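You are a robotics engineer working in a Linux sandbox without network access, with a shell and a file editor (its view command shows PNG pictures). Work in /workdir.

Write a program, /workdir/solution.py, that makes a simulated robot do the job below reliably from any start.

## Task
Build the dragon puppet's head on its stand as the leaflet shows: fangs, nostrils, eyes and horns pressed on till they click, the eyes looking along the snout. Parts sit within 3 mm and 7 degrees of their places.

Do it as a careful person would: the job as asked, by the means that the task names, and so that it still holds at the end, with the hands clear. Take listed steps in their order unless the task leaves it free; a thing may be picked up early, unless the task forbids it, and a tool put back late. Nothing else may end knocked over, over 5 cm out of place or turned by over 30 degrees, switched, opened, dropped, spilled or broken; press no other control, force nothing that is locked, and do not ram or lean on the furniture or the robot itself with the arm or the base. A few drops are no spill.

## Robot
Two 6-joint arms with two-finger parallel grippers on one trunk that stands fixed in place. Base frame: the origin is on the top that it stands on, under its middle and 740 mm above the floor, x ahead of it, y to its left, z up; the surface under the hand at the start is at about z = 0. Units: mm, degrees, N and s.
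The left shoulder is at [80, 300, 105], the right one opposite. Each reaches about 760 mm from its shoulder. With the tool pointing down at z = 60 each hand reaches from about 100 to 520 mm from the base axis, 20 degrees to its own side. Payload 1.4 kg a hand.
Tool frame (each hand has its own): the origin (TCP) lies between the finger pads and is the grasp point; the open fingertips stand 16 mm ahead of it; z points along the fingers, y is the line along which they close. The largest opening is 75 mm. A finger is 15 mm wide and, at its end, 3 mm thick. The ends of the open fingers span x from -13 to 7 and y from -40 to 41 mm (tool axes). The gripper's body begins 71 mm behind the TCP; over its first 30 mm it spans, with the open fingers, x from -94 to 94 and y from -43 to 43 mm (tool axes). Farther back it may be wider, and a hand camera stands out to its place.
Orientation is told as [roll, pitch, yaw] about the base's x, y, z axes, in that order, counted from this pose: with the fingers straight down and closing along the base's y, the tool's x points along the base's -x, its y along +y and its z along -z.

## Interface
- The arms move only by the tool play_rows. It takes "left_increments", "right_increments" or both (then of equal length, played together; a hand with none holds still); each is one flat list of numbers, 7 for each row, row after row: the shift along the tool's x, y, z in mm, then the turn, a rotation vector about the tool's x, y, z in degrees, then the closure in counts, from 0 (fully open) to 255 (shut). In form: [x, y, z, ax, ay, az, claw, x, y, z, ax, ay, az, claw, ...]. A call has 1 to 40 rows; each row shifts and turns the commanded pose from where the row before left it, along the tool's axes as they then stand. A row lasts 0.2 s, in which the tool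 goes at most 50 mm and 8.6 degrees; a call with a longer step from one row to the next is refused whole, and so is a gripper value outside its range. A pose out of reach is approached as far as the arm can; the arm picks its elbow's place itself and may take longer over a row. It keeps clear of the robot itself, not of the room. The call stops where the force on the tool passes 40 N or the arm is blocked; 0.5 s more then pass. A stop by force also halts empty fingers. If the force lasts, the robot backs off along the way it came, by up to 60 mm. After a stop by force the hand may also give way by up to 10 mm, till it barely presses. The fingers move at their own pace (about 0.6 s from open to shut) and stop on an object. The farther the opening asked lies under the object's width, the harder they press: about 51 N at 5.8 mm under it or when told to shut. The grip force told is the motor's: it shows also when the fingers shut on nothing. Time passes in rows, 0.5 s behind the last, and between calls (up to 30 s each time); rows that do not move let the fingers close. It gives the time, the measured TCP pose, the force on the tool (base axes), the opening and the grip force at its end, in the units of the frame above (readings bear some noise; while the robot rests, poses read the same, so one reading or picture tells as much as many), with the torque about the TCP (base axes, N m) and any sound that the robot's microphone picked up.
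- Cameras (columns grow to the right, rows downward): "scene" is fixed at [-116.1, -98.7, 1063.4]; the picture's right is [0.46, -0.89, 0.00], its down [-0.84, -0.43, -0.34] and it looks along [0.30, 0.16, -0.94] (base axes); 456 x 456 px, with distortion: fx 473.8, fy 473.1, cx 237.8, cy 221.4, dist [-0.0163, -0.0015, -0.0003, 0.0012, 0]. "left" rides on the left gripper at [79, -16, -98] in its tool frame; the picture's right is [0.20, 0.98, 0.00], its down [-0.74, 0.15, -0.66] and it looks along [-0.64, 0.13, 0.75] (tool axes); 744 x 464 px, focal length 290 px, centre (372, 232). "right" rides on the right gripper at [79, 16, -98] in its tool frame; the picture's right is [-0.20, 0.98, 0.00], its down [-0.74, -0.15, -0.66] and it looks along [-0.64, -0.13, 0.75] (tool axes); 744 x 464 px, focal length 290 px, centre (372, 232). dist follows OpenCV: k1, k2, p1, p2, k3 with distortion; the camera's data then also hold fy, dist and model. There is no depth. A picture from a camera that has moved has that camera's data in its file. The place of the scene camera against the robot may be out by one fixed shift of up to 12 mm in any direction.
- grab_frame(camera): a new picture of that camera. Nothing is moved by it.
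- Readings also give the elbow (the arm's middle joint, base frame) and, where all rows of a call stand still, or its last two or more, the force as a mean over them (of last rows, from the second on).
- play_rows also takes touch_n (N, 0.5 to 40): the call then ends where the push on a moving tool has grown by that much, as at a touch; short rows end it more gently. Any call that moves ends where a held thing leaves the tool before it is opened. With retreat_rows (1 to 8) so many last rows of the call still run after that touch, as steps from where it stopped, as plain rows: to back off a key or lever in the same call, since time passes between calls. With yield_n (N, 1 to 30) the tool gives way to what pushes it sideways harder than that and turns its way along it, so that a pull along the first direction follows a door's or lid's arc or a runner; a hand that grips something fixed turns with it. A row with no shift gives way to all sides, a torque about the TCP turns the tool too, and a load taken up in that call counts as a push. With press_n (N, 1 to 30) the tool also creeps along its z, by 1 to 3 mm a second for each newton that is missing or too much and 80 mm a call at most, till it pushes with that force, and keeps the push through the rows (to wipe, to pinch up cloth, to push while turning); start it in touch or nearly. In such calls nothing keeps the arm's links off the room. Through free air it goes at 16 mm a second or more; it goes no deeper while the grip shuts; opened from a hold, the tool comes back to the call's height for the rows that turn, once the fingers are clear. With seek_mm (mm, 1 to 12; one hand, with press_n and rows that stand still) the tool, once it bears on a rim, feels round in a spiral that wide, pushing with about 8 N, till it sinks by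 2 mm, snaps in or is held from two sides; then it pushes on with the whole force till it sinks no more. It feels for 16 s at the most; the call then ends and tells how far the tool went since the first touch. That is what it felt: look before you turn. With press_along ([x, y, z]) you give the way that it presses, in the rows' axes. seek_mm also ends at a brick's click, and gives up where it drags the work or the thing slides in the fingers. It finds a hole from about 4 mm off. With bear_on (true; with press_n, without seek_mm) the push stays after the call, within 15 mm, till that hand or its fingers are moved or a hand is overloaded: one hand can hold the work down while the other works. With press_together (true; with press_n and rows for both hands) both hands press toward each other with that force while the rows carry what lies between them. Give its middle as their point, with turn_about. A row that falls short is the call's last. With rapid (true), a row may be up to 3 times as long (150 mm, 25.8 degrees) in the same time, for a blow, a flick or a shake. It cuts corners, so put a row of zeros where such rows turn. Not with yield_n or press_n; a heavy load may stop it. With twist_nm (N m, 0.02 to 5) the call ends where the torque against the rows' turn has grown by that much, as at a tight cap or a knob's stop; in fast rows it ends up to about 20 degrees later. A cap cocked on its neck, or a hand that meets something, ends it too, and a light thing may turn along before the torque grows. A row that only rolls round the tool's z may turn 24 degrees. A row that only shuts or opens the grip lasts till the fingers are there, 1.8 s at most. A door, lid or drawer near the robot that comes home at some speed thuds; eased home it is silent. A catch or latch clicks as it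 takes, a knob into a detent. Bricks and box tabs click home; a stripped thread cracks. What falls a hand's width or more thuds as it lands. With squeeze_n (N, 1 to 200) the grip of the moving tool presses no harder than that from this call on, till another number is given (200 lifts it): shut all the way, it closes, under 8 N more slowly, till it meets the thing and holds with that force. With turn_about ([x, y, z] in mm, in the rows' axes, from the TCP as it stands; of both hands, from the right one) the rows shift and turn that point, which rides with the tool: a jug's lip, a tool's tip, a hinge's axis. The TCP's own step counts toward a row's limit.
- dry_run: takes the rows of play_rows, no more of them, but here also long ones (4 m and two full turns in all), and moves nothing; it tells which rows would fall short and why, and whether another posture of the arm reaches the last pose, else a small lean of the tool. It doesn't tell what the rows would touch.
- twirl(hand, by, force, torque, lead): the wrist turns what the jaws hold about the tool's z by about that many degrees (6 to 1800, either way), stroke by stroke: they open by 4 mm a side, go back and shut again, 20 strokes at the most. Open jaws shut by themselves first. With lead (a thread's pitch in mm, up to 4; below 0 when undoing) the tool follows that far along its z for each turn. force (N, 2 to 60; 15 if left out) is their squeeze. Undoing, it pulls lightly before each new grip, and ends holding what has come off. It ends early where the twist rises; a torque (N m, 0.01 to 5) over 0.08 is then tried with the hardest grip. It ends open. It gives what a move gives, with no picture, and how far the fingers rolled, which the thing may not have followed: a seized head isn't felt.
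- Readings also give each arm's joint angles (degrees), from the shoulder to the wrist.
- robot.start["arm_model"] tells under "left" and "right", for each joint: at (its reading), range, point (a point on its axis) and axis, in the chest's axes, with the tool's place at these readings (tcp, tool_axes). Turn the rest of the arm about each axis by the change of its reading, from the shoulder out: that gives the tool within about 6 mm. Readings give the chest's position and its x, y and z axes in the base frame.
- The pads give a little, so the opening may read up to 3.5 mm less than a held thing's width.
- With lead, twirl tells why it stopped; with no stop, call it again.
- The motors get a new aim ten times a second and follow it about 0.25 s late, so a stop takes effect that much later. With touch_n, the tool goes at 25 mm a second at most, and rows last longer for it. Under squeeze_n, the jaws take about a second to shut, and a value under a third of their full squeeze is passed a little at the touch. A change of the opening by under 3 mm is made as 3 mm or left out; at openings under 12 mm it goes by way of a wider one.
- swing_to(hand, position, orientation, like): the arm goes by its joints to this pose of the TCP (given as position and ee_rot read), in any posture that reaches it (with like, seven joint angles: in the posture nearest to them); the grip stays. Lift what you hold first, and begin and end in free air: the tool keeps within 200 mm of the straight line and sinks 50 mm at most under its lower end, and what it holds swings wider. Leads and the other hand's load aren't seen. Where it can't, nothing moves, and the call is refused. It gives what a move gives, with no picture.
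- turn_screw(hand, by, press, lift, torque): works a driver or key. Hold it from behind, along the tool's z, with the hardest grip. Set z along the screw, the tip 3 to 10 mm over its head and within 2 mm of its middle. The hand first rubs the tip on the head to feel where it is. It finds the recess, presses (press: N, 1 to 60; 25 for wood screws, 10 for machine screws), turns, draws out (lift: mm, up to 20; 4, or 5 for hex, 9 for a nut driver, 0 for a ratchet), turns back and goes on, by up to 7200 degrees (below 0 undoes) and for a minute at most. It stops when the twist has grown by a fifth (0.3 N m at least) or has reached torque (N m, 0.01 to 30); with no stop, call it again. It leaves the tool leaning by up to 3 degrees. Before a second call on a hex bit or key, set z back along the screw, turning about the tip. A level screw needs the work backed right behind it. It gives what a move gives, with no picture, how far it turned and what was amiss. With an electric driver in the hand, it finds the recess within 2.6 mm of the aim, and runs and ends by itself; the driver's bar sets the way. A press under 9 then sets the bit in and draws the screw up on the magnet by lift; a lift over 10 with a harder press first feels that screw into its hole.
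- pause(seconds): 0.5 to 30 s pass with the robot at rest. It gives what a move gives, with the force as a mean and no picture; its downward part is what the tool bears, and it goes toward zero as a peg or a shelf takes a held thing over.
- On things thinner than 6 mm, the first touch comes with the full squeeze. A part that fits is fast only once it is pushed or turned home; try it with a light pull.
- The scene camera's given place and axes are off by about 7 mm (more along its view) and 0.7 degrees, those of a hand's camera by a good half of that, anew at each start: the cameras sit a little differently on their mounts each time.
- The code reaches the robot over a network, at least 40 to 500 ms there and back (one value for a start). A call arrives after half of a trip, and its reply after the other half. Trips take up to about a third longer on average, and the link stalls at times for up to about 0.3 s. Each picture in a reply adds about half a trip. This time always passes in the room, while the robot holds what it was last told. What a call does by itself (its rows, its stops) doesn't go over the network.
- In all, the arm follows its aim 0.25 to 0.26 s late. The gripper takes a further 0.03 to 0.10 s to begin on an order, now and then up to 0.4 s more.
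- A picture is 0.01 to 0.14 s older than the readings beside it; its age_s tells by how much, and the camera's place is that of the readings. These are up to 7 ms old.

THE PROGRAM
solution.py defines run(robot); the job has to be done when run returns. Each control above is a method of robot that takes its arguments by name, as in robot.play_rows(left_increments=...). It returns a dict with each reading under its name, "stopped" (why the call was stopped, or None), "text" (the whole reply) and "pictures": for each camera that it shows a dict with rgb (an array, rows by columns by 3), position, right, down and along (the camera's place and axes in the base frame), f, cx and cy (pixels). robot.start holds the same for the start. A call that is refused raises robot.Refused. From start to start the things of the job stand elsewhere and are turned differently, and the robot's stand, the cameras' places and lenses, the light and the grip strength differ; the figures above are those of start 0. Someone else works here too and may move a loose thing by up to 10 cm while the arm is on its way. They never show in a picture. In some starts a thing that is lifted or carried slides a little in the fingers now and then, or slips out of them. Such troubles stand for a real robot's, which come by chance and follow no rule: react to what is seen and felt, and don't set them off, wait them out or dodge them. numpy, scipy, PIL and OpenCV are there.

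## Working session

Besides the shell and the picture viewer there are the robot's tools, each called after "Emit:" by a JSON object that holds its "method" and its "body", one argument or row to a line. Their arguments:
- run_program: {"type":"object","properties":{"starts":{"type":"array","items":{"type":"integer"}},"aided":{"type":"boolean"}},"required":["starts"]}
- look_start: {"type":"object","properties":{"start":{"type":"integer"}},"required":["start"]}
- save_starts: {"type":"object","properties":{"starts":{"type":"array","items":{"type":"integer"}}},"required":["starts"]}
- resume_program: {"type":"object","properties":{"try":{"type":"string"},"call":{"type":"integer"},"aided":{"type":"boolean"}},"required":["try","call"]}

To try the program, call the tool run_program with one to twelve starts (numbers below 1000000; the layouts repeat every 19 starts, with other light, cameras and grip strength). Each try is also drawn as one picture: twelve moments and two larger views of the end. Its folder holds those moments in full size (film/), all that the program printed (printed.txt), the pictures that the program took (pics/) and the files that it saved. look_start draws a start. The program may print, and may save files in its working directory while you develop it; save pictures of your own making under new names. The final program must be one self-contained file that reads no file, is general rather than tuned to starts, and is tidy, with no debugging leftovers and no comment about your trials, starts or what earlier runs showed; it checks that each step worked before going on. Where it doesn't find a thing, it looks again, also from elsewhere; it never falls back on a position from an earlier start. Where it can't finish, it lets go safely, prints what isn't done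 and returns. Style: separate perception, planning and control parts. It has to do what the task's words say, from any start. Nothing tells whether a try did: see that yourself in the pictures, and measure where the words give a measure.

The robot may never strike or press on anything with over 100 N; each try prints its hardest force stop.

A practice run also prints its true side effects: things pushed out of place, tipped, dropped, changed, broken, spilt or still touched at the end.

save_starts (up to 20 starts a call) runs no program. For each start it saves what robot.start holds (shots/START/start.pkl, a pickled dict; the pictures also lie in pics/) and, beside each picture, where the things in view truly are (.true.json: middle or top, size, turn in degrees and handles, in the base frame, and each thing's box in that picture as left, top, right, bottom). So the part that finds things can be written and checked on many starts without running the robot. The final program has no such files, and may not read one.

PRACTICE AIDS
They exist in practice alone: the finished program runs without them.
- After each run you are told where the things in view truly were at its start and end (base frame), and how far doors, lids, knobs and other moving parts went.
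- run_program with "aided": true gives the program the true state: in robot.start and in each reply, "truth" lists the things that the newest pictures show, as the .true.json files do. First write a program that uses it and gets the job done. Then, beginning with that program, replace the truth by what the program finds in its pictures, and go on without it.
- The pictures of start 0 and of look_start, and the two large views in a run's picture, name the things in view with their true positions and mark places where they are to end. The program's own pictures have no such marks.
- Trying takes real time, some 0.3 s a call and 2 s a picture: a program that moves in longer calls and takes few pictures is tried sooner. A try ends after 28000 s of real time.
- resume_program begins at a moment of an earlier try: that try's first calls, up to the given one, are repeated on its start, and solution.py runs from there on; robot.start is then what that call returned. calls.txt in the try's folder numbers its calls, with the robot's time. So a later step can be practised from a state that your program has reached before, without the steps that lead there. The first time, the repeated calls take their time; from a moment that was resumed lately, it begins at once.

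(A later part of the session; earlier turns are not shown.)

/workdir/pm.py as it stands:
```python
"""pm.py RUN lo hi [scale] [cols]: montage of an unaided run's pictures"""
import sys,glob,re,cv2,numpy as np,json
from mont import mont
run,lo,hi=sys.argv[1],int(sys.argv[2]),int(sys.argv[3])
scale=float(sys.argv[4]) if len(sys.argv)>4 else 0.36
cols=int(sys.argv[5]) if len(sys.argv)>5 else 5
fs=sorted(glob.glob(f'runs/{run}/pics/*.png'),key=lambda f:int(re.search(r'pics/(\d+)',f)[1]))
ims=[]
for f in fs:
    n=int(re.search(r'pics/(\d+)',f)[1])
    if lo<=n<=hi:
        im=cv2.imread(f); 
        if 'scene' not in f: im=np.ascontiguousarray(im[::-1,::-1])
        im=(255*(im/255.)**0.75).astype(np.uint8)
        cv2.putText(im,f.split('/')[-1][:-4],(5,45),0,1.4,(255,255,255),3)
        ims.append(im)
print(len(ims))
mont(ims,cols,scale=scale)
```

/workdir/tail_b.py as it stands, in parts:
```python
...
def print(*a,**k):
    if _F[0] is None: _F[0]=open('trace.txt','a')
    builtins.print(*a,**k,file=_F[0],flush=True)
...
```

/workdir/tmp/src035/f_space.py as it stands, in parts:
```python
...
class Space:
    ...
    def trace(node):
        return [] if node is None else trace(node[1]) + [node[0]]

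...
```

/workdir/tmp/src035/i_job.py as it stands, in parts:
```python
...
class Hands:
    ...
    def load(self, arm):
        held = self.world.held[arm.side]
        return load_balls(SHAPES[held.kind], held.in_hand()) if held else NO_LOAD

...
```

```bash
cd /workdir; cat build.sh; echo ----; cat tail_b.py; echo ----; cat tail_x.py; echo ----; cat devsrc.py | head -80; echo
```

```text
#!/bin/sh
# usage: build.sh [tail [checkpoint.bin]]
if [ -z "$1" ]; then cat src/*.py > solution.py; else (python3 devsrc.py; cat devlog.py $1) > solution.py; fi
if [ -n "$2" ]; then echo "STATE='$(base64 -w0 $2)'" >> solution.py; fi
python3 -m py_compile solution.py
----
import builtins,time
_T0=time.time(); _LIMIT=115*60; _F=[None]; _EV=[]
def print(*a,**k):
    if _F[0] is None: _F[0]=open('trace.txt','a')
    builtins.print(*a,**k,file=_F[0],flush=True)
def _wrap(cls,name,after=None,before=None):
    f=getattr(cls,name)
    def g(s,*a,**k):
        if before: before(s,*a)
        r=f(s,*a,**k)
        if after: after(s,r,*a)
        return r
    setattr(cls,name,g)
_B=[None]; _P=[]
def _show(f,tag):
    o=f.offset(); say(f.hands,' ',tag,o[:3,3].round(1),turn_vector(o).round(1),'F',f.arm.force.round(),'CLICK'*bool(f.clicked()))
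def _plan(s,c,*a): say(_B[0],s.kind,c.side,c.to,round(c.cost,1),'lean',round(angle_between((c.start@c.grip.tools)[:3,2],-Z)),round(angle_between((c.goal@c.grip.tools)[:3,2],-Z)),'w',c.grip.widths,c.grip.openings,'at',c.start[:3,3].round(),'to',c.goal[:3,3].round())
_wrap(Fitting,'align',lambda f,r:_show(f,'aligned')); _wrap(Fitting,'lower',lambda f,r:_show(f,'lowered')); _wrap(Fitting,'wiggle',lambda f,r,h:_show(f,'wiggled'))
_wrap(Fitting,'press',lambda f,r:(_show(f,'pressed'),print('    ',*_P),_P.clear()))
_wrap(Arm,'push',lambda s,r,*a:_P.append(f'{s.side[0]}{norm(s.force):.0f}@{forward(s.side,s.joints)[0][2,3]:.1f}'))
_wrap(CarryPlanner,'plan',_plan); _wrap(CarryPlanner,'plan_press',_plan)
_wrap(Hands,'nudge',before=lambda b,body,side,tool,shift:say(b,'NUDGE',body.kind,side,body.centre().round(),shift.round()))
_wrap(Builder,'sweep',lambda b,r,*a:say(b,'SWEPT',len(r)))
_wrap(World,'search',lambda w,r,*a:print('  missing',dict(w.missing())))
_wrap(World,'lose',lambda w,r,*a:say(_B[0],'LOST',a[0],a[1].round()))
def _heard(s,r,*a):
    if r.get('heard') and r['heard']!='snap' or r.get('stopped'): say(_B[0],'EVENT',r.get('heard'),r.get('stopped'))
_wrap(Rig,'call',_heard)
_bs=best_start
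def best_start(views,bodies,error,*a,**k):
    e=error.expected.copy(); _bs(views,bodies,error,*a,**k)
    if not np.array_equal(e,error.expected): say(_B[0],'JUMP',bodies[0].kind,len(views),(error.expected-e).round(1))
_wrap(World,'find_load',lambda w,r,side,views,anchors:anchors and say(_B[0],'  found',np.round(r,2),w.held[side].error.value.round(1)))
_wrap(Fitting,'insert',lambda f,r:_show(f,'inserted'))
_wrap(World,'forget',lambda w,r,b:say(_B[0],'FORGET',b.kind))
def _index(seat): return [i for i,s in enumerate(SEATS) if s is seat][0]
def _before(b,seat):
    checkpoint(b,f's{_index(seat)}')
    if time.time()-_T0>_LIMIT: raise TimeoutError('dev limit')
_wrap(Builder,'advance',before=_before)
_wrap(World,'find_gaze',lambda w,r,e,v:say(_B[0],'GAZE',r,round(e.spin,1),len(v)))
_wrap(World,'find_swing',lambda w,r,*a:say(_B[0],'SWING',round(r,1)))
_wrap(Fitting,'turn_true',lambda f,r:_show(f,'turned'))
_wrap(Arm,'cut_short',lambda a,r,*k:say(_B[0],'CUT',a.side,a.short_of(a.aim).round()))
_wrap(Fitting,'work_in',lambda f,r:_show(f,'worked'))
_wrap(Fitting,'press',before=lambda f:_P.clear())
_wrap(World,'refit_stand',lambda w,r,v:say(_B[0],'STAND',w.stand.pose()[:3,3].round(1),turn_vector(w.stand.pose()).round(1)))
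_wrap(Arm,'start_afresh',lambda a,r:_B[0] and say(_B[0],'AFRESH',a.side))
_wrap(Arm,'may_go',lambda a,r,j:r or say(_B[0],'MAYNOT',a.side))
_mount=Builder.mount
def mount(b,seat):
    n=b.rig.robot.n; _EV.append(seat.kind.upper()+'!')
    _mount(b,seat); _EV[-1]=f'{seat.kind[:2]}{b.rig.robot.n-n}'
Builder.mount=mount
_survey=Builder.survey
Builder.survey=lambda b:b.world.stand is None and _survey(b)
def through(b):
    _B[0]=b
    try:
        try: b.build()
        except Trouble as t: _EV.append(f'GAVE UP {t}')
        b.leave(); _EV.append('undone:'+','.join(s.kind for s in b.undone()))
    except Exception as e:
        _EV.append(repr(e)[:80]); raise
    finally: builtins.print(*_EV,f'{(time.time()-_T0)/60:.0f}min')
run=guarded(lambda b,extra:through(b))
_wrap(Builder,'bed_down',lambda b,r,e:say(b,'BEDDED',e))
----
import builtins,time
_T0=time.time(); _LIMIT=115*60; _F=[None]; _EV=[]
def print(*a,**k):
    if _F[0] is None: _F[0]=open('trace.txt','a')
    builtins.print(*a,**k,file=_F[0],flush=True)
def _wrap(cls,name,after=None,before=None):
    f=getattr(cls,name)
    def g(s,*a,**k):
        if before: before(s,*a)
        r=f(s,*a,**k)
        if after: after(s,r,*a)
        return r
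    setattr(cls,name,g)
_B=[None]; _P=[]
def _show(f,tag):
    o=f.offset(); say(f.hands,' ',tag,o[:3,3].round(1),turn_vector(o).round(1),'F',f.arm.force.round(),'CLICK'*f.clicked())
def _plan(s,c,*a): say(_B[0],s.kind,c.side,c.to,round(c.cost,1),'lean',round(angle_between((c.start@c.grip.tools)[:3,2],-Z)),round(angle_between((c.goal@c.grip.tools)[:3,2],-Z)),'w',c.grip.widths,c.grip.openings,'at',c.start[:3,3].round(),'to',c.goal[:3,3].round())
_wrap(Fitting,'align',lambda f,r:_show(f,'aligned')); _wrap(Fitting,'lower',lambda f,r:_show(f,'lowered')); _wrap(Fitting,'wiggle',lambda f,r,h:_show(f,'wiggled'))
_wrap(Fitting,'press',lambda f,r:(_show(f,'pressed'),print('    ',*_P),_P.clear()))
_wrap(Arm,'push',lambda s,r,*a:_P.append(f'{s.side[0]}{norm(s.force):.0f}@{forward(s.side,s.joints)[0][2,3]:.1f}'))
_wrap(CarryPlanner,'plan',_plan); _wrap(CarryPlanner,'plan_press',_plan)
_wrap(Hands,'nudge',before=lambda b,body,side,tool,shift:say(b,'NUDGE',body.kind,side,body.centre().round(),shift.round()))
_wrap(Builder,'sweep',lambda b,r,*a:say(b,'SWEPT',len(r)))
_wrap(World,'search',lambda w,r,*a:print('  missing',dict(w.missing())))
_wrap(World,'lose',lambda w,r,*a:say(_B[0],'LOST',a[0],a[1].round()))
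def _heard(s,r,*a):
    if r.get('heard') and r['heard']!='snap' or r.get('stopped'): say(_B[0],'EVENT',r.get('heard'),r.get('stopped'))
_wrap(Rig,'call',_heard)
_bs=best_start
def best_start(views,bodies,error,*a,**k):
    e=error.expected.copy(); _bs(views,bodies,error,*a,**k)
    if not np.array_equal(e,error.expected): say(_B[0],'JUMP',bodies[0].kind,len(views),(error.expected-e).round(1))
_wrap(World,'find_load',lambda w,r,side,views,anchors:anchors and say(_B[0],'  found',np.round(r,2),w.held[side].error.value.round(1)))
_wrap(Fitting,'insert',lambda f,r:_show(f,'inserted'))
_wrap(World,'forget',lambda w,r,b:say(_B[0],'FORGET',b.kind))
def _index(seat): return [i for i,s in enumerate(SEATS) if s is seat][0]
def _before(b,seat):
    checkpoint(b,f's{_index(seat)}')
    if time.time()-_T0>_LIMIT: raise TimeoutError('dev limit')
_wrap(Builder,'advance',before=_before)
_wrap(World,'find_gaze',lambda w,r,e,v:say(_B[0],'GAZE',r,round(e.spin,1),len(v)))
_wrap(Fitting,'turn_true',lambda f,r:_show(f,'turned'))
_wrap(Arm,'cut_short',lambda a,r,*k:say(_B[0],'CUT',a.side,a.short_of(a.aim).round()))
_wrap(Fitting,'work_in',lambda f,r:_show(f,'worked'))
_wrap(Fitting,'press',before=lambda f:_P.clear())
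_wrap(World,'refit_stand',lambda w,r,v:say(_B[0],'STAND',w.stand.pose()[:3,3].round(1),turn_vector(w.stand.pose()).round(1)))
_wrap(Arm,'start_afresh',lambda a,r:_B[0] and say(_B[0],'AFRESH',a.side))
_wrap(Arm,'may_go',lambda a,r,j:r or say(_B[0],'MAYNOT',a.side))
_mount=Builder.mount
def mount(b,seat):
    n=b.rig.robot.n; _EV.append(seat.kind.upper()+'!')
    _mount(b,seat); _EV[-1]=f'{seat.kind[:2]}{b.rig.robot.n-n}'
Builder.mount=mount
_survey=Builder.survey
Builder.survey=lambda b:b.world.stand is None and _survey(b)
def through(b):
    _B[0]=b
    try:
        try: b.build()
        except Trouble as t: _EV.append(f'GAVE UP {t}')
        b.leave(); _EV.append('undone:'+','.join(s.kind for s in b.undone()))
    except Exception as e:
        _EV.append(repr(e)[:80]); raise
    finally: builtins.print(*_EV,f'{(time.time()-_T0)/60:.0f}min')
run=guarded(lambda b,extra:through(b))
def _x(b,extra):
    b.rig.clicks=0; b.world.releases=collections.Counter(); _B[0]=b
    eye=b.world.on_seat(SEATS[11]); b.check_gaze(eye,[])
    if abs(eye.spin)<5: eye.spin=-12.0
    b.comes_off(b.regrip,eye); b.check_gaze(b.world.on_seat(SEATS[11]),[])
    for k in (13,14): b.mount(SEATS[k])
    b.mount(SEATS[17]); builtins.print(*_EV)
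run=guarded(_x)
----
import glob,sys
def dev_source(d='src'):
    s=''.join(open(f).read() for f in sorted(glob.glob(d+'/*.py')))
    for mark,line in [
        ('        body.rise = max(seat.pose','        print("CHECK", seat.kind, round(merit, 2), body.frame.error.value.round(1), round(astray, 1), base.frame.error.value.round(1))\n'),
        ('        return [body for body, merit in zip(small, merits)','''        print("FINAL", *[f"{body.kind}{merit * 100:.0f}" for body, merit in zip(small, merits)])\n'''),
        ('        best = max(filter(None, options), key=','''        print("REVIEW", *[f"{o.kind}{o.merit * 100:.0f}/{o.pose()[2, 2]:.1f}{'' if o.sure else '?'}" for o in options if o])\n''')]:
        assert s.count(mark)==1,mark
        s=s.replace(mark,line+mark)
    return s
if __name__=='__main__': sys.stdout.write(dev_source())
```

```bash
cd /workdir; cat src/g_grasping.py
```

```text
# ======================================================================
# Planning: grips and ways to carry a part
# ======================================================================

STANDOFF = 28.0
HOVER, APPROACH = 2.5, 13.0
PUSH = 30.0
HOLD_DOWN = 14.0
NUDGE = 32.0
GOOD_ENOUGH, STOPOVER, HANDOVER = 4.5, 2.0, 4.0
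HAND_CORNERS = np.array([(104, 0, -93), (104, 0, -126), (-60, 0, -38)]
                        + [(x, y, -66) for x in (-97, -45, 7) for y in (-46, 46)])
SHUT_TIP = block(-4.5, 6.8, -2.7, 2.7, FINGERTIP, FINGERTIP)
FINGER_END = np.array([(x, y, z) for y in (0, 2.8) for x, z in ((6.8, FINGERTIP), (1, FINGERTIP), (-4.5, FINGERTIP))]
                      + [(x, y, z) for x, y, z in ((6.8, 4, 7), (-12, 4, 7), (6.8, 5.6, -2), (-20, 5.6, -2))])

# Grips: the tool's pose in the part's axes, the part's width, how far to open round it, and what speaks against it.
Grips = collections.namedtuple("Grips", "tools widths openings costs")
# One carry: the arm, its grip, the part's pose before and after, its cost, whether it ends at
# the "seat", on the "ground" or in the other "hand", and the grip that the other hand then takes.
Carry = collections.namedtuple("Carry", "side grip start goal cost to onward", defaults=[None])


def chosen(grips, index):
    return Grips(*(field[index] for field in grips))


def joined(*several):
    return Grips(*map(np.concatenate, zip(*several)))


def spread_out(frames, points):
    """The same points in each of several frames."""
    return points @ frames[:, :3, :3].transpose(0, 2, 1) + frames[:, None, :3, 3]


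def pad_margin(x, z):
    """How far points (tool axes) lie within the face of a finger."""
    return np.min([FINGERTIP - 0.7 - z, 6.6 - x, (x + 5 + 0.9 * (13.7 - z)) * 0.74, z + 16], 0)


def grips_in(kind, zone, count):
    """Random grips in a zone of a kind that lie well on the pads and leave the rest of the part alone."""
    across = zone.across * RANDOM.choice([-1, 1], (count, 1))
    # Cubing draws a share of the directions toward the part's own axes.
    along = unit(np.cross(across, RANDOM.normal(size=(count, 3)) ** RANDOM.choice([1, 1, 3], (count, 1)) + 1e-6))
    axes = np.stack([np.cross(across, along), across, along], -1)
    on_pad = np.c_[RANDOM.uniform(-5, 3, count), np.zeros(count), np.minimum(RANDOM.uniform(2, 14, count), 13)]
    tools = poses(axes, RANDOM.choice(zone.points, count) - (axes @ on_pad[..., None])[..., 0])
    # Fingers that reach below the part's shoulder would meet its seat first, so most are lifted clear of that.
    lowest = (tools[:, 2, :3] @ (FINGER_END * [1, 0, 1]).T).min(1) + tools[:, 2, 3]
    lift = np.maximum(SHOULDERS.get(kind, -np.inf) + RANDOM.uniform(1.3, 3.0, count) - lowest, 0)
    tools[:, 2, 3] += np.where((lift < 7) & (RANDOM.random(count) < 0.8), lift, 0)
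    local = (zone.points - tools[:, None, :3, 3]) @ axes
    cover = np.clip(pad_margin(local[..., 0], local[..., 2]) / 2.0, 0, 1).sum(1) / zone.enough
    spare = RANDOM.choice([5.5, 9.0, 14.0], count)
    grips = Grips(tools, np.full(count, zone.width), np.minimum(zone.width + spare, FULL_OPENING),
                  zone.drawback + 5 * (1 - np.minimum(cover, 1)) + 0.4 * (spare < 10) + 1.2 * (spare < 7))
    grips = chosen(grips, cover > 0.5)
    hand = spread_out(grips.tools, hand_balls("left", zone.width + 1.5)[:, :3])
    near = norm(hand - SHAPES[kind].centre) < SHAPES[kind].radius
    clash = np.zeros(near.shape, bool)
    clash[near] = SHAPES[kind].contains(hand[near], 0.2)
    return chosen(grips, ~clash.any(1))


@functools.cache
def grips_on(kind):
    count = 3000 if kind in SPUN else 9000 if kind == "eye" else 5000
    grips = joined(*(grips_in(kind, zone, count) for zone in ZONES[kind]))
    if kind == "eye":
        spins = poses(turns_about(Z, RANDOM.uniform(0, 360, len(grips.tools))), np.zeros(3))
        grips = grips._replace(tools=spins @ grips.tools)
    return grips


def alike_poses(kind, frame, step=12):
    """All poses that leave a part as it is at this one."""
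    if kind not in SPUN:
        return frame @ np.array(sameness(kind))
    towards = Z if abs(frame[2, 2]) < 0.95 else X
    spins = poses(turns_about(Z, np.arange(0, 360, step)), np.zeros(3))
    return pose(frames_along(frame[:3, 2], towards), frame[:3, 3]) @ spins


def pushing_aims(chain, point, force):
    """How far beyond its joints an arm has to aim to push with a force at a point."""
    return joint_torques(chain, point, force) / STIFFNESS


def leverage(chain, place):
    """How far (degrees a newton) the wrist has to aim beyond itself to press a part home."""
    return norm(pushing_aims(chain, place[..., :3, 3], -place[..., :3, 2])[..., 3:])


class Station:
    """Places at which a hand may be on a part. It comes with open fingers along its z, and carries along lift."""

    def __init__(self, space, places, lift, least=0.2, push=None, surcharge=0.0):
        self.space, self.places, self.lift, self.least, self.push = space, places, lift, least, push
        self.surcharge = surcharge + np.zeros(len(places))

    def rough_costs(self, grips):
        """For each grip and place what speaks against it, going by the joints and the fingertips alone."""
        errors, tools = self.space.errors, self.places[None] @ grips.tools[:, None]
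        lowest = (tools[..., 2, :3] @ HAND_CORNERS.T).min(-1) + tools[..., 2, 3]
        rows, columns = np.nonzero((lowest > 3) & (tools[..., 2, 2] < 0.5))
        joints = backward(errors.side, inverse(errors.ground.pose()) @ tools[rows, columns]) - errors.offsets.value
        good = reachable(joints, 2)
        rows, columns, joints = rows[good], columns[good], joints[good]
        tools = tools[rows, columns]
        cost = 3 * np.exp(-joint_margin(joints) / 4) + self.surcharge[columns] + self.space.wariness(tools)
        room = self.space.distances(spread_out(tools, HAND_CORNERS), 20.0).min(1) - 3
        cost += np.where(room > 0, 2.5 * np.exp(-np.abs(room) / 6), np.inf)
        if self.push is not None:
            beyond = pushing_aims(errors.chain(joints + errors.offsets.value), self.places[columns, :3, 3], self.push)
            cost += 0.05 * norm(beyond[:, 3:]) + 0.2 * np.maximum(0, -joint_margin(joints + beyond))
        for s, widths in itertools.product((1, -1), (grips.widths, grips.openings)):
            live = np.nonzero(np.isfinite(cost))[0]
            ends = (FINGER_END + widths[rows[live], None, None] / 2 * Y) * [1, s, 1]
            room = self.space.distances(spread_out(tools[live], ends), 6.0).min(1)
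            cost[live] += np.where(room > self.least, 0.6 * np.exp(-np.maximum(room - self.least, 0)), np.inf)
        costs = np.full((len(grips.tools), len(self.places)), np.inf)
        costs[rows, columns] = cost
        return costs

    def room_costs(self, grips, columns):
        """What more speaks against each grip at its place once the whole arm and its way are reckoned with."""
        tools = self.places[columns] @ grips.tools
        costs = np.zeros(len(tools))
        for shift, widths in ((0 * Z, grips.openings), (-STANDOFF * tools[:, :3, 2], grips.openings),
                              (-0.4 * STANDOFF * tools[:, :3, 2], grips.openings), (self.lift, grips.widths)):
            for width in np.unique(widths):
                todo = np.nonzero((widths == width) & np.isfinite(costs))[0]
                if len(todo):
                    joints = self.space.errors.joints_for(moved_by(tools, shift)[todo])
                    room = self.space.clearance(joints, width, spare=3.0)
                    drawback = 0.4 * np.exp(-np.maximum(room, 0) / 2) + 1.5 * np.exp((JOINT_LOW[2] - joints[:, 2]) / 6)
                    possible = (room > self.least) & reachable(joints, 1.5 if self.least > 0 else -1.5)
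                    costs[todo] += np.where(possible, drawback, np.inf)
        return costs


def best_grips(grips, stations, keep=1, rounds=12):
    """The grips that serve best at all the stations, with their whole costs, and for each its place in each."""
    tables = []
    for station in stations:
        table = station.rough_costs(grips)
        good = np.isfinite(table).any(1)
        grips, tables = chosen(grips, good), [earlier[good] for earlier in tables + [table]]
    sure = [np.full(table.shape, np.inf) for table in tables]
    for number in range(rounds):
        hope = grips.costs + sum(np.minimum(a, b).min(1) for a, b in zip(tables, sure))
        known = grips.costs + sum(table.min(1) for table in sure)
        open_ = np.nonzero(hope < np.sort(np.r_[known, [np.inf] * keep])[keep - 1] - 0.6)[0]
        if not len(open_):
            break
        rows = open_[np.argsort(hope[open_] + 0.4 * number * RANDOM.random(len(open_)))[:200]]
        for station, table, exact in zip(stations, tables, sure):
            columns = (table[rows] + 0.2 * number * RANDOM.random(table[rows].shape)).argmin(1)
            new = table[rows, columns] < exact[rows].min(1)
            at = rows[new], columns[new]
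            exact[at] = table[at] + station.room_costs(chosen(grips, at[0]), at[1])
            table[at] = np.inf
    known = grips.costs + sum(table.min(1) for table in sure)
    best = np.argsort(known)[:min(keep, np.isfinite(known).sum())]
    return chosen(grips._replace(costs=known), best), [table[best].argmin(1) for table in sure]


def plan_poke(space, spots, way, force):
    """A tool pose at which shut fingers can push on one of the spots along a way, and that spot."""
    count = 6000
    axes = frames_along(way + RANDOM.normal(size=(count, 3)) * 0.45, RANDOM.normal(size=(count, 3)))
    corners = SHUT_TIP @ axes.transpose(0, 2, 1)
    touched = RANDOM.choice(spots, count)
    tools = poses(axes, touched - corners.mean(1) - np.ptp(corners @ way, axis=1)[:, None] / 2 * way)
    joints, back = (space.errors.joints_for(moved_by(tools, -way * height)) for height in (6, STANDOFF))
    beyond = pushing_aims(space.errors.chain_at(joints), touched, force * way)
    margin = np.min([joint_margin(each) for each in (joints, back, joints + beyond)], 0)
    costs = np.where((margin > 2) & (axes[:, :, 2] @ way > 0.55), 3 * np.exp(-np.abs(margin) / 5), np.inf)
    costs += 2 * (1 - axes[:, :, 2] @ way) + 0.05 * norm(beyond[:, 3:]) + space.wariness(tools)
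    best = np.argsort(costs)[:min(400, np.isfinite(costs).sum())]
    things = Space(space.errors, [body for body in space.bodies if body.kind not in ("arm", "finger")])
    robot = Space(space.errors, [body for body in space.bodies if body.kind in ("arm", "finger")])
    for postures in (joints[best], back[best]):
        room, apart = things.clearance(postures, 0.0, spare=3.0), robot.clearance(postures, 0.0)
        costs[best] += np.where((room > 2.5) & (apart > 15), 6 * np.exp(-np.abs(apart - 15) / 6), np.inf)
    if not np.isfinite(costs[best]).any():
        raise NoWay("there is no room for a hand to push")
    index = best[costs[best].argmin()]
    return tools[index], touched[index]


def plan_pinch(world, skull, goal):
    """The arm and the grip that best pinch the snout of a skull that lies about at goal."""
    grips = grips_in("skull", SNOUT, 4000)
    grips = grips._replace(openings=grips.widths + 20, costs=grips.costs + 3 * (1 + grips.tools[:, 2, 2]))
    options = []
    for side in SIDES:
        best = best_grips(grips, [Station(world.space(side, without=[skull]), goal[None], 0 * Z, 3.0)])[0]
        options += [(cost, side, chosen(best, 0)) for cost in best.costs]
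    if not options:
        raise Trouble("no way to get at the snout")
    return min(options, key=lambda option: option[0])[1:]


def plan_nudge(space, body, ground):
    """A tool pose from which shut fingers can sweep a part into more room, their shift, and its cost."""
    count, centre = 3000, body.centre()
    points, floor = apply(body.pose(), body.shape.balls(2.0, 0.0)[:, :3]), ground(centre[None])[0]
    points = RANDOM.permutation(points)[:300]
    ways = turns_about(Z, np.arange(0, 360, 10)) @ X
    beneath = ("table", "mat") if floor else ("table",)
    others = Space(None, [other for other in space.bodies if other.kind not in beneath])
    rooms = np.array([others.distances(points + step * ways[:, None]).min(1) for step in (0, 6, 15, NUDGE)])
    strain = np.min([np.abs(norm((centre + NUDGE * ways - arm_base(side))[:, :2]) - 330) for side in SIDES], 0)
    free = (rooms[1:] > np.minimum(rooms[0] - 0.3, 5)).all(0) & (ground(centre + 1.5 * NUDGE * ways) == floor)
    drawbacks = np.where(free, strain / 15 - np.minimum(rooms[-1], 16) / 2, np.inf)
    index = RANDOM.integers(len(ways), size=count)
    ways, heights = ways[index], RANDOM.uniform(floor + 1, points[:, 2].max() - 1.6, count)
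    axes = frames_along(RANDOM.normal(size=(count, 3)) * 0.4 - Z, RANDOM.normal(size=(count, 3)))
    tips = SHUT_TIP @ axes.transpose(0, 2, 1)
    in_lane = (points[:, 2] > heights[:, None]) & (np.abs(np.cross(ways, Z) @ (points - centre).T) < 7)
    thickness = np.ptp(tips @ ways[..., None], axis=1)[:, 0]
    behind = np.where(in_lane, ways @ (centre - points).T, 0).max(1) + thickness / 2 + 2.5
    places = (centre - behind[:, None] * ways - tips.mean(1)) * [1, 1, 0] + (heights - tips[..., 2].min(1))[:, None] * Z
    tools = poses(axes, places)
    stages = [space.errors.joints_for(moved_by(tools, shift))
              for shift in (0 * Z, STANDOFF * Z, 0.3 * NUDGE * ways, NUDGE * ways, NUDGE * ways + STANDOFF * Z)]
    tipping = (heights - floor) / (points[:, 2].max() - floor)
    costs = drawbacks[index] + 4 * tipping + 3 * (axes[:, :, 2] * ways).sum(1) ** 2
    costs[~np.all([reachable(joints) for joints in stages], 0) | ~in_lane.any(1)] = np.inf
    costs[space.distances(spread_out(tools, SHUT_TIP), 3.0).min(1) < 0.3] = np.inf
    best = np.argsort(costs)[:min(300, np.isfinite(costs).sum())]
    for joints in stages:
        best = best[space.clearance(joints[best], 0.0, spare=3.0) > 0.3]
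    return [(tools[k], NUDGE * ways[k], costs[k]) for k in best[:1]]


def resting(kind, up, yaw, spot):
    """The pose of a kind that lies on a spot with its direction up pointing up."""
    shape, rotation = SHAPES[kind], turn(yaw * Z) @ turn_onto(up, Z)
    return pose(rotation, spot + (shape.centre @ up - (shape.points @ up).min()) * Z - rotation @ shape.centre)


def askew(kind, rest, tilt):
    """A resting pose tilted by a rotation vector, still touching the ground."""
    shape = SHAPES[kind]
    tilted = turned_about(rest, turn(tilt), apply(rest, shape.centre))
    return shifted(tilted, (apply(rest, shape.points)[:, 2].min() - apply(tilted, shape.points)[:, 2].min()) * Z)


def fallen(kind, frame):
    """The pose that a part comes to rest in when it is let go askew."""
    tilt = angle_between(frame[:3, 2], Z)
    change = min((tilt - angle_between(up, Z) for up, _ in RESTS[kind]), key=abs)
    return askew(kind, frame, change * unit(np.cross(frame[:3, 2], Z))) if kind in TURNED else frame


def between_hands(side, opening, other_tools, other_opening):
    """About the least gap between one hand and the other at each of some poses in its axes."""
    bodies = hand_bodies(Frame(np.eye(4)), opening) + [fixed("arm", CAMERA_BOX[side], np.eye(4))]
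    balls = hand_balls(OTHER[side], other_opening)
    centres = spread_out(other_tools, balls[:, :3])
    gaps = [body.shape.outside(centres - body.pose()[:3, 3]) - (8 if body.kind == "arm" else 0) for body in bodies]
    return (np.min(gaps, 0) - balls[:, 3]).min(1)


def hand_pairs(kind, side, givers, takers):
    """Yields grips in which both hands can be on a part, the best first: the giver's index, the taker, their cost."""
    first, second = (RANDOM.integers(len(grips.costs), size=30000) for grips in (givers, takers))
    same = np.array(sameness(kind)) if kind not in SPUN else alike_poses(kind, np.eye(4))
    takers = chosen(takers, second)._replace(tools=RANDOM.choice(same, len(second)) @ takers.tools[second])
    relative = np.linalg.inv(givers.tools)[first] @ takers.tools
    tips = norm(relative[:, :3, 3] + 8 * relative[:, :3, 2] - 8 * Z)
    costs = givers.costs[first] + takers.costs + np.maximum(relative[:, 2, 2], 0)
    order = np.argsort(costs + RANDOM.random(len(costs)))
    order = order[(relative[order, 2, 2] < 0.55) & (tips[order] > 4)][:3000]
    for index in order:
        giver, taker = chosen(givers, first[index]), chosen(takers, index)
        coming = relative[index] @ poses(np.eye(3), -np.array([0, 12, STANDOFF])[:, None] * Z)
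        going = moved_by(relative[index], np.array([0, 12, STANDOFF])[:, None] * Z)
        if all(between_hands(side, *state).min() > 3 for state in (
                (giver.widths, coming[:1], taker.widths), (giver.widths, coming, taker.openings),
                (giver.openings, going, taker.widths))):
            yield first[index], taker, costs[index]


def meeting_pose(kind, grips, spaces):
    """A pose of a part in the air at which both arms can have their grips on it."""
    count = 5000
    rotations = Rotation.random(count, RANDOM).as_matrix()
    middles = RANDOM.uniform([190, -170, 110], [400, 170, 330], (count, 3))
    parts = poses(rotations, middles - rotations @ SHAPES[kind].centre)
    costs, postures = middles[:, 2] / 150, {}
    for side, grip in grips.items():
        postures[side] = [spaces[side].errors.joints_for(parts @ grip.tools @ pose(None, -back * Z))
                          for back in (0, 45)]
        margin = np.min([joint_margin(joints) for joints in postures[side]], 0)
        costs += np.where(margin > 3, 3 * np.exp(-np.abs(margin) / 8), np.inf)
    best = np.argsort(costs)[:min(60, np.isfinite(costs).sum())]
    for side, grip in grips.items():
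        load = load_balls(SHAPES[kind], inverse(grip.tools))
        for joints in postures[side]:
            best = best[spaces[side].clearance(joints[best], grip.openings, load) > 20]
    for index in best:
        links = link_bodies(ToolFrame(spaces["left"].errors, postures["left"][0][index], 0.0))
        if Space(spaces["right"].errors, links).clearance(postures["right"][0][index], grips["right"].openings)[0] > 20:
            return parts[index]
    raise NoWay("the hands cannot meet")


class CarryPlanner:
    """Finds how a part gets to its seat: at once, by way of the mat, or from hand to hand."""

    def __init__(self, world, seat, body=None, side=None):
        """It plans for a body that is yet to be gripped, or for what the hand on one side holds."""
        self.world, self.body, self.kind, self.seat = world, body, seat.kind, seat
        self.spaces = {each: world.space(each, without=[body]) for each in SIDES}
        goal = world.seat_pose(seat)
        self.seating = {each: Station(space, alike_poses(self.kind, goal), (seat.depth + APPROACH) * goal[:3, 2],
                                      0.9 if body else -0.3, -0.5 * PUSH * goal[:3, 2])
                        for each, space in self.spaces.items()}
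        if body:
            self.grips, self.start, self.may_seat = grips_on(self.kind), body.pose(), body.sure
            self.pick_from(alike_poses(self.kind, self.start))
        else:
            held = world.held[side]
            grip = held.grip._replace(tools=inverse(held.in_hand()), costs=0.0)
            self.grips, self.start = Grips(*map(np.array, zip(grip))), world.tools[side].pose() @ held.in_hand()
            self.may_seat, self.tries = held.tries < 2, held.tries
            self.starts, self.picking = self.start[None], {side: []}

    def pick_from(self, starts):
        self.starts, places = starts, moved_by(starts, self.world.settling(self.body) * Z)
        self.picking = {side: [Station(space, places, 20 * Z)] for side, space in self.spaces.items()}

    def carries(self, side, station, to):
        grips, places = best_grips(self.grips, self.picking[side] + [station])
        return [Carry(side, chosen(grips, 0), self.starts[places[0][0] if self.body else 0], station.places[goal],
                      grips.costs[0], to) for goal in places[-1]]

    def direct(self):
        return [carry for side in self.picking if self.may_seat
                for carry in self.carries(side, self.seating[side], "seat")]

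    def outlook(self):
        """About what it costs to bring the body to its seat, and which arm will go for it."""
        nearer = min(SIDES, key=lambda side: norm(self.start[:3, 3] - arm_base(side)))
        return min([(carry.cost, carry.side) for carry in self.direct()] + [(20.0, nearer)])

    def stopovers(self):
        """Poses in which the part may be let go, how far askew (0 to 1) each is, and which rest it then comes to."""
        kind, spun, options = self.kind, self.kind in SPUN, []
        ways = RESTS[kind] * ((42 if spun else 120) // len(RESTS[kind]))
        for number, ((up, slant), spot) in enumerate(zip(ways, self.world.free_spots(kind, self.body, len(ways)))):
            for rest in alike_poses(kind, resting(kind, up, RANDOM.uniform(0, 360), spot), 30):
                axis = rest[:3, 1] if spun else turn(RANDOM.uniform(0, 360) * Z) @ X
                if not spun or abs(axis[2]) < 0.55:
                    shares = (0, 0.6, -0.6, 1, -1) if slant and abs(axis[2]) < 0.1 else (0,)
                    options += [(askew(kind, rest, share * slant * axis), abs(share), number) for share in shares]
        return map(np.array, zip(*options))

    def prospects(self):
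        """Stopovers and, for each arm, grips, all with about what it takes from there till the part is seated."""
        places, slants, rests = self.stopovers()
        every, spun = grips_on(self.kind), self.kind in SPUN
        some = chosen(every, RANDOM.permutation(len(every.costs))[:300 if spun else 1200])
        grips, tables, ahead = {}, {}, {}
        for side, space in self.spaces.items():
            finals = best_grips(every, [self.seating[side]], 100 if spun else 400)[0]
            grips[side] = joined(finals, some)
            tables[side] = Station(space, places, 20 * Z).rough_costs(grips[side])
            ahead[side] = np.where(np.arange(len(grips[side].costs)) < len(finals.costs), 0.0, np.inf)
        for _ in range(3):
            from_rest = np.full(rests.max() + 1, np.inf)
            for side, table in tables.items():
                costs = (table + (grips[side].costs + ahead[side])[:, None]).min(0)
                np.minimum.at(from_rest, rests[slants == 0], costs[slants == 0])
            from_place = STOPOVER + slants + from_rest[rests]
            ahead = {side: np.minimum(ahead[side], (table + from_place).min(1)) for side, table in tables.items()}
        grips = {side: each._replace(costs=each.costs + ahead[side]) for side, each in grips.items()}
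        return places, from_place, {side: chosen(each, np.isfinite(each.costs)) for side, each in grips.items()}

    def by_way_of_ground(self, side):
        places, costs, _ = self.prospects
        good = np.isfinite(costs)
        return self.carries(side, Station(self.spaces[side], places[good], 20 * Z, surcharge=costs[good]), "ground") \
            if good.any() else []

    def from_hand_to_hand(self, side):
        givers, starts = best_grips(self.grips, self.picking[side], 250) if self.body else (self.grips, [[0]])
        takers = self.prospects[2][OTHER[side]]
        if not len(givers.costs) or not len(takers.costs):
            return []
        for index, taker, cost in itertools.islice(hand_pairs(self.kind, side, givers, takers), 25):
            giver = chosen(givers, index)
            with contextlib.suppress(NoWay):
                goal = meeting_pose(self.kind, {side: giver, OTHER[side]: taker}, self.spaces)
                return [Carry(side, giver, self.starts[starts[0][index]], goal, HANDOVER + cost, "hand", taker)]
        return []

    def options(self):
        options = self.direct()
        for more, bother in ((self.by_way_of_ground, 0), (self.from_hand_to_hand, HANDOVER + 2)):
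            if min((carry.cost for carry in options), default=np.inf) > GOOD_ENOUGH + bother:
                options += [carry._replace(cost=0.8 * carry.cost + 0.6)
                            for side in self.picking for carry in more(side)]
        return options

    def plan(self):
        """The best carry. As a last resort, wide open fingers meet a long part askew and turn it as they close."""
        options = self.options()
        for roll in (10, 20) if self.body and self.kind in ("jaw", "skull") else ():
            if not options:
                self.grips = self.grips._replace(openings=np.minimum(self.grips.widths + 12 + 0.6 * roll, FULL_OPENING))
                rolls = [turned_about(np.eye(4), turn(s * roll * X), self.body.shape.centre) for s in (1, -1)]
                self.pick_from(self.start @ rolls)
                options = self.options()
        if not options and not self.body:
            self.may_seat = self.tries < 5
            options = self.direct() or [self.plan_release()]
        if not options:
            raise NoGrip(f"no way to carry the {self.kind}")
        return min(options, key=lambda carry: carry.cost)

    def plan_nudge(self):
        """The arm that best sweeps the body into more room, its tool's pose before that, and the shift."""
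        options = [(side, *nudge) for side, space in self.spaces.items()
                   for nudge in plan_nudge(space, self.body, self.world.ground)]
        if not options or afloat(self.body, self.world.ground) < -5:
            raise Trouble(f"no way to get at the {self.kind}")
        return min(options, key=lambda option: option[-1])[:-1]

    def plan_release(self):
        """A carry that puts the held part down anywhere."""
        (side,), up = self.picking, self.start[2, :3]
        spots = self.world.free_spots(self.kind, None, 200)
        as_held = [resting(self.kind, up, RANDOM.uniform(0, 360), spot) for spot in spots]
        for places in (next(self.stopovers()), np.array(as_held)):
            for carry in self.carries(side, Station(self.spaces[side], places, 20 * Z), "ground"):
                return carry
        raise NoWay(f"there is no place to put the {self.kind} down")

    def plan_press(self):
        """A grip in which to set the body right and press it home, such that the other hand can hold the head down."""
        goal = self.world.seat_pose(self.seat)
        options, goals, up = [], alike_poses(self.kind, goal), goal[:3, 2]
        starts = goals @ pose(turn(self.body.spin * Z), self.body.rise * Z)
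        for side, space in self.spaces.items():
            stations = [Station(space, goals, 0 * Z, 0.9, -3 * PUSH * up)]
            if self.body.spin:
                stations.append(Station(space, starts, 0 * Z))
            grips, (places, *_) = best_grips(self.grips, stations, 4)
            options += [Carry(side, chosen(grips, k), starts[place], goals[place], grips.costs[k], "seat")
                        for k, place in enumerate(places)]
        for carry in sorted(options, key=lambda carry: carry.cost + RANDOM.random()):
            if self.can_hold_down(carry):
                return carry
        raise Trouble(f"no way to press the {self.kind}")

    def can_hold_down(self, carry):
        spots, errors = self.world.holding_spots(self.seat), self.spaces[carry.side].errors
        if not len(spots) or not self.seat.clicks:
            return True
        arm = arm_bodies(ToolFrame(errors, errors.joints_for(carry.goal @ carry.grip.tools), 0.0), carry.grip.widths)
        space, spots = self.spaces[OTHER[carry.side]], apply(self.world.base(self.seat).pose(), spots)
        with contextlib.suppress(NoWay):
            return plan_poke(Space(space.errors, space.bodies + arm), spots, -Z, HOLD_DOWN)
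```

```bash
cd /workdir; cat devlog.py | head -70; grep -n "STIFFNESS\|def joint_torques" -A4 src/a_geometry.py | head -40; grep -n "rack" src/*.py | head -20
```

```text
import pickle,io,base64,zlib,os,traceback,time
np.set_printoptions(suppress=True,linewidth=190,precision=2)
class Recorder:
    def __init__(s,robot,n=0): s._r=robot; s.start=robot.start; s.Refused=robot.Refused; s.log=[]; s.n=n
    def __getattr__(s,name):
        f=getattr(s._r,name)
        def g(**k):
            d=f(**k); s.n+=1; s.log.append((name,k,{a:(b if a!='pictures' else {c:{x:y for x,y in p.items() if x!='rgb'} for c,p in b.items()}) for a,b in d.items()})); return d
        return g
def _named():
    d={k:v for k,v in globals().items() if isinstance(v,(type,Shape))}
    d.update({'S'+k:v for k,v in SHAPES.items()}); d.update({f'T{k}':v for k,v in enumerate(SEATS)}); return d
def dump_state(b,extra=None):
    ids={id(v):k for k,v in _named().items()}; ids[id(b.rig.robot)]='robot'
    class P(pickle.Pickler):
        def persistent_id(s,o): return ids.get(id(o))
    f=io.BytesIO(); P(f).dump((b,extra,b.rig.robot.n,RANDOM.bit_generator.state)); return zlib.compress(f.getvalue())
def load_state(data,robot):
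    d=_named(); d['robot']=robot
    class U(pickle.Unpickler):
        def persistent_load(s,k): return d[k]
    b,extra,n,rs=U(io.BytesIO(zlib.decompress(data))).load(); robot.n=n; RANDOM.bit_generator.state=rs; return b,extra
def checkpoint(b,name,extra=None): open(f'ck_{b.rig.robot.n}_{name}.bin','wb').write(dump_state(b,extra))
def overlay(view,found,centre,r,s,text=''):
    im=(255*(np.clip(view.image,0,255)/255.)**.7).astype(np.uint8)[:,:,::-1]
    c=np.clip(np.round(centre),r,view.size-r).astype(int); im=cv2.resize(im[c[1]-r:c[1]+r,c[0]-r:c[0]+r],(s,s),interpolation=cv2.INTER_CUBIC); k=s/(2*r)
    for o in found:
        if o.view is not view: continue
        px=view.project(apply(o.body.pose(),o.local))[0]
        for u,t,a in zip(px,o.trust,o.agreeing()):
            cv2.circle(im,tuple(np.round(((u-c+r+.5)*k-.5)*4).astype(int)),3,(0,255,0) if a else (0,255,255) if t>0 else (0,0,255),-1,cv2.LINE_AA,2)
    im=np.ascontiguousarray(im[::-1,::-1]); cv2.putText(im,text,(3,12),0,.42,(255,255,255),1,cv2.LINE_AA); return im
def say(b,*a): print(f'[{b.rig.robot.n}]',*a)
def instrument(b):
    fit=World.fit
    def f(w,views,bodies,*a,**k):
        found=fit(w,views,bodies,*a,**k); n=b.rig.robot.n
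        for i,v in enumerate(views):
            if not hasattr(v,'shown'): v.shown=n,i
            if v.shown[0]!=n or not v.loads+bodies: continue
            t=(v.loads+bodies)[0]; px,d=v.project(t.centre()); r=int(np.clip(v.focal/max(d,30)*(t.shape.radius*1.1+14),40,230))
            ag=' '.join(f'{o.body.kind[:3]}{agreement([o])*100:.0f}' for o in found if o.view is v and o.body.kind!='finger')
            cv2.imwrite(f'ov_{n:04d}_{v.shown[1]}.jpg',overlay(v,found,px,r,330,f'{n} {v.tool.errors.side[0]} {ag}'))
        return found
    World.fit=f
def begin(robot):
    r=Recorder(robot)
    if 'STATE' in globals(): b,extra=load_state(base64.b64decode(STATE),r)
    else: b,extra=Builder(r),None
    instrument(b); return b,extra
def guarded(f):
    def run(robot):
        b,extra=begin(robot); t=time.process_time()
        try: f(b,extra)
        except Exception: print(traceback.format_exc()[-900:]); print(b.rig.robot.log[-1][2]['text'][:600] if b.rig.robot.log else '')
        finally:
            checkpoint(b,'end'); pickle.dump(b.rig.robot.log,open('log.pkl','wb')); print('cpu',round(time.process_time()-t),'calls',b.rig.robot.n)
    return run
34:STIFFNESS = np.radians([80.0, 80.0, 80.0, 10.0, 10.0, 10.0])
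35-
36-
37-class Trouble(Exception):
38-    """A step did not come off and has to be tried anew or given up."""
--
188:def joint_torques(chain, point, force):
189-    """Torques (N m) that a force at a point of the tool puts on the joints."""
190-    _, points, axes = chain
191-    lever = np.asarray(point)[..., None, :] - points
192-    return (np.cross(lever, np.asarray(force)[..., None, :]) * axes).sum(-1) / 1000
src/c_kit.py:116:    "rack": Shape([Hull(block(-99.8, 99.8, -42.2, 42.2, 0, 11.9), "wood")]),
src/c_kit.py:162:    "rack": Looks(("wood",), [Z], [0], [8]),
src/c_kit.py:176:FLAT_TOPS = {"mat": 1, "rack": 1, "stand": 1, "jaw": 2, "skull": 2}
src/c_kit.py:258:    return [np.eye(4), pose(turn(180 * Z))] if kind in PLATES + ("stand", "rack") else [np.eye(4)]
src/e_world.py:415:        return Witnesses(views, below + [body for body in self.things() if body.kind in ("table", "mat", "rack")])
src/e_world.py:493:        for kind in ("stand", "rack"):
```

```bash
cd /workdir; ls runs/035_start1025/pics | sort -n | tail -1; python3 pm.py 035_start1025 1625 1700 0.45 4
```

```text
1661_left.png
16
```

View /workdir/tmp/a.png

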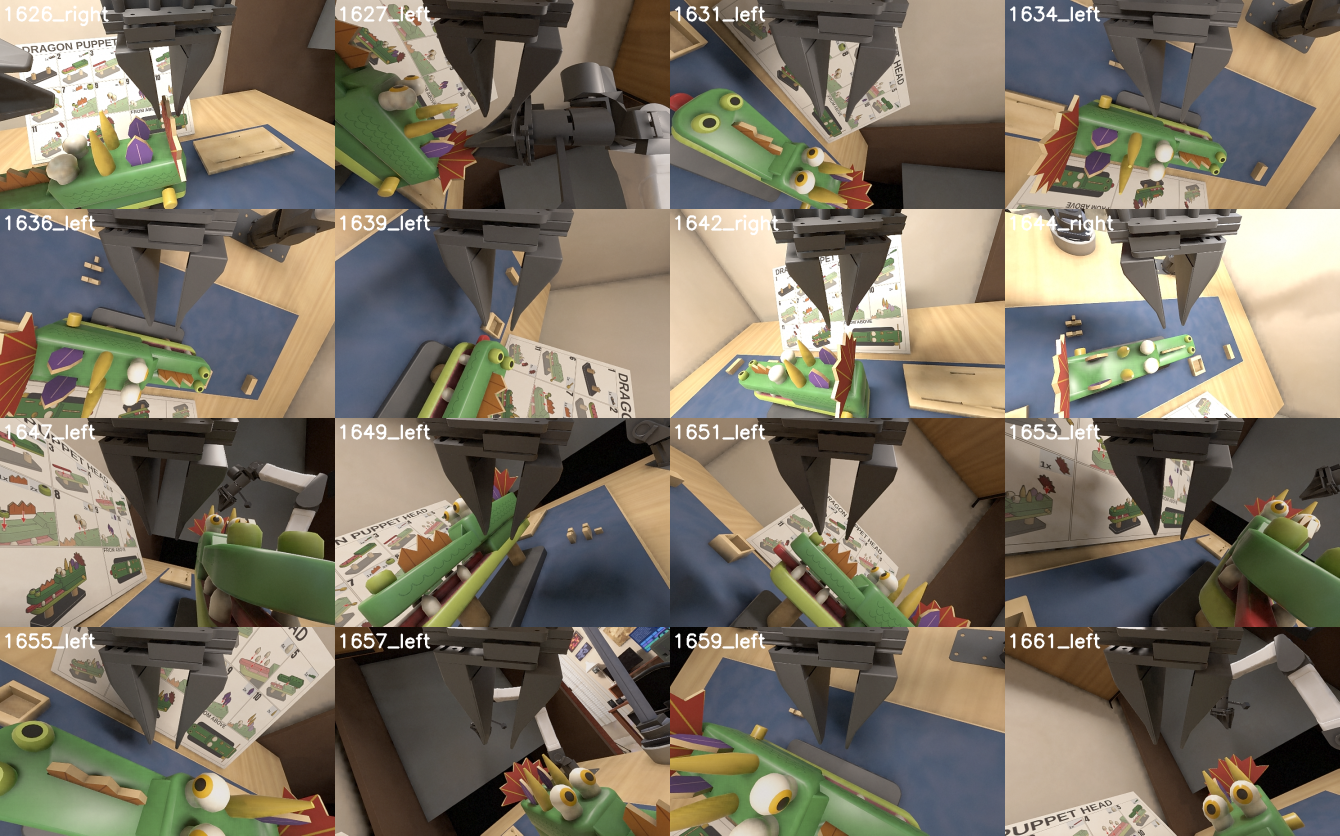

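```bash
cd /workdir; cat > tmp/pinz.py <<'E'
import pickle,glob,re,numpy as np
for run in sorted(glob.glob('runs/033_*')+glob.glob('runs/032_*')):
    log=pickle.load(open(run+'/log.pkl','rb'))
    seq=[]
    for i,(n,k,d) in enumerate(log):
        t=d.get('truth')
        if not t: continue
        T=t if isinstance(t,list) else t.get('things',t)
        try:
            pin=[x for x in T if 'pin' in x['name']]; jaw=[x for x in T if 'jaw' in x['name']]
        except Exception as e: print(T); raise
        if pin and jaw:
            key=[k for k in ('middle','top') if k in pin[0]][0]
            p,j=np.array(pin[0][key]),np.array(jaw[0][key])
            if abs(p[2]-92)<3 and abs(p[0]-j[0]+10)<6:
                v=(round(p[0]-j[0],1),round(j[0],1))
                if not seq or seq[-1][1]!=v: seq.append((i,v))
    ch=[l.strip() for l in open(run+'/trace.txt') if l.startswith('CHECK pin')]
    print(run[5:],[f'{i}:{v[0]}' for i,v in (seq[:2]+seq[-2:])],'|',[re.sub(r' +',' ',c[10:c.index(']')+1]) for c in (ch[0],ch[-1])] if ch else '')
E
python3 tmp/pinz.py; grep -n '"pin"' src/c_kit.py
```

```text
124:    "pin": Shape([Hull(lathe([(7.9, 46.8), (7.9, 61.7), (7.1, 62.5)]), "yellow"),
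169:    "pin": Looks(("yellow", "brass"), leaning(83, 90, 180), [0, 6], [8, 14]),
179:SPUN = ("fang", "pin", "nostril", "horn")
181:LOOK_ALIKES = (("skull",), ("jaw",), ("tongue",), ("frill",), ("crest",), ("ear",), ("pin", "horn"), ("nostril",),
191:    Seat("pin", "jaw", pose(turn(-90 * X), [-95.2, -20.9, 28.2]), 46.8, False),
221:    "pin": [Zone(Y, 15.8, patch(0, 0, (47.5, 61.5)), 5, 0), Zone(Y, 5.0, patch(0, 0, (8, 44)), 6, 1),
239:SHOULDERS = {"tongue": 0, "fang": 0, "pin": 46.8, "nostril": 0, "eye": 0, "horn": 0,
248:RESTS = {"jaw": [(Z, 0)], "skull": [(*leaning(-4.6), 0)], "tongue": [(Z, 0)], "pin": [(*leaning(84), 20)],Traceback (most recent call last):
  File "/workdir/tmp/pinz.py", line 13, in <module>
    key=[k for k in ('middle','top') if k in pin[0]][0]
        ~~~~~~~~~~~~~~~~~~~~~~~~~~~~~~~~~~~~~~~~~~~~^^^
IndexError: list index out of range
```

```bash
cd /workdir; python3 - <<'E'
import pickle
log=pickle.load(open('runs/033_start14/log.pkl','rb'))
t=[d['truth'] for n,k,d in log if d.get('truth')][-5]
print([x for x in t if 'pin' in x['name'] or 'jaw' in x['name']])
E
```

```text
[{'name': 'lower jaw', 'centre': [370.0, -13.0, 83.0], 'size': [240.0, 52.0, 38.0], 'yaw': -90.0, 'tilt': 0, 'foot_top_z': [64.0, 102.0]}, {'name': 'yellow locking pin', 'centre': [359.0, -108.0, 92.0], 'size': [15.0, 63.0, 15.0], 'yaw': -91.0, 'tilt': 30, 'foot_top_z': [81.0, 102.0]}]
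```

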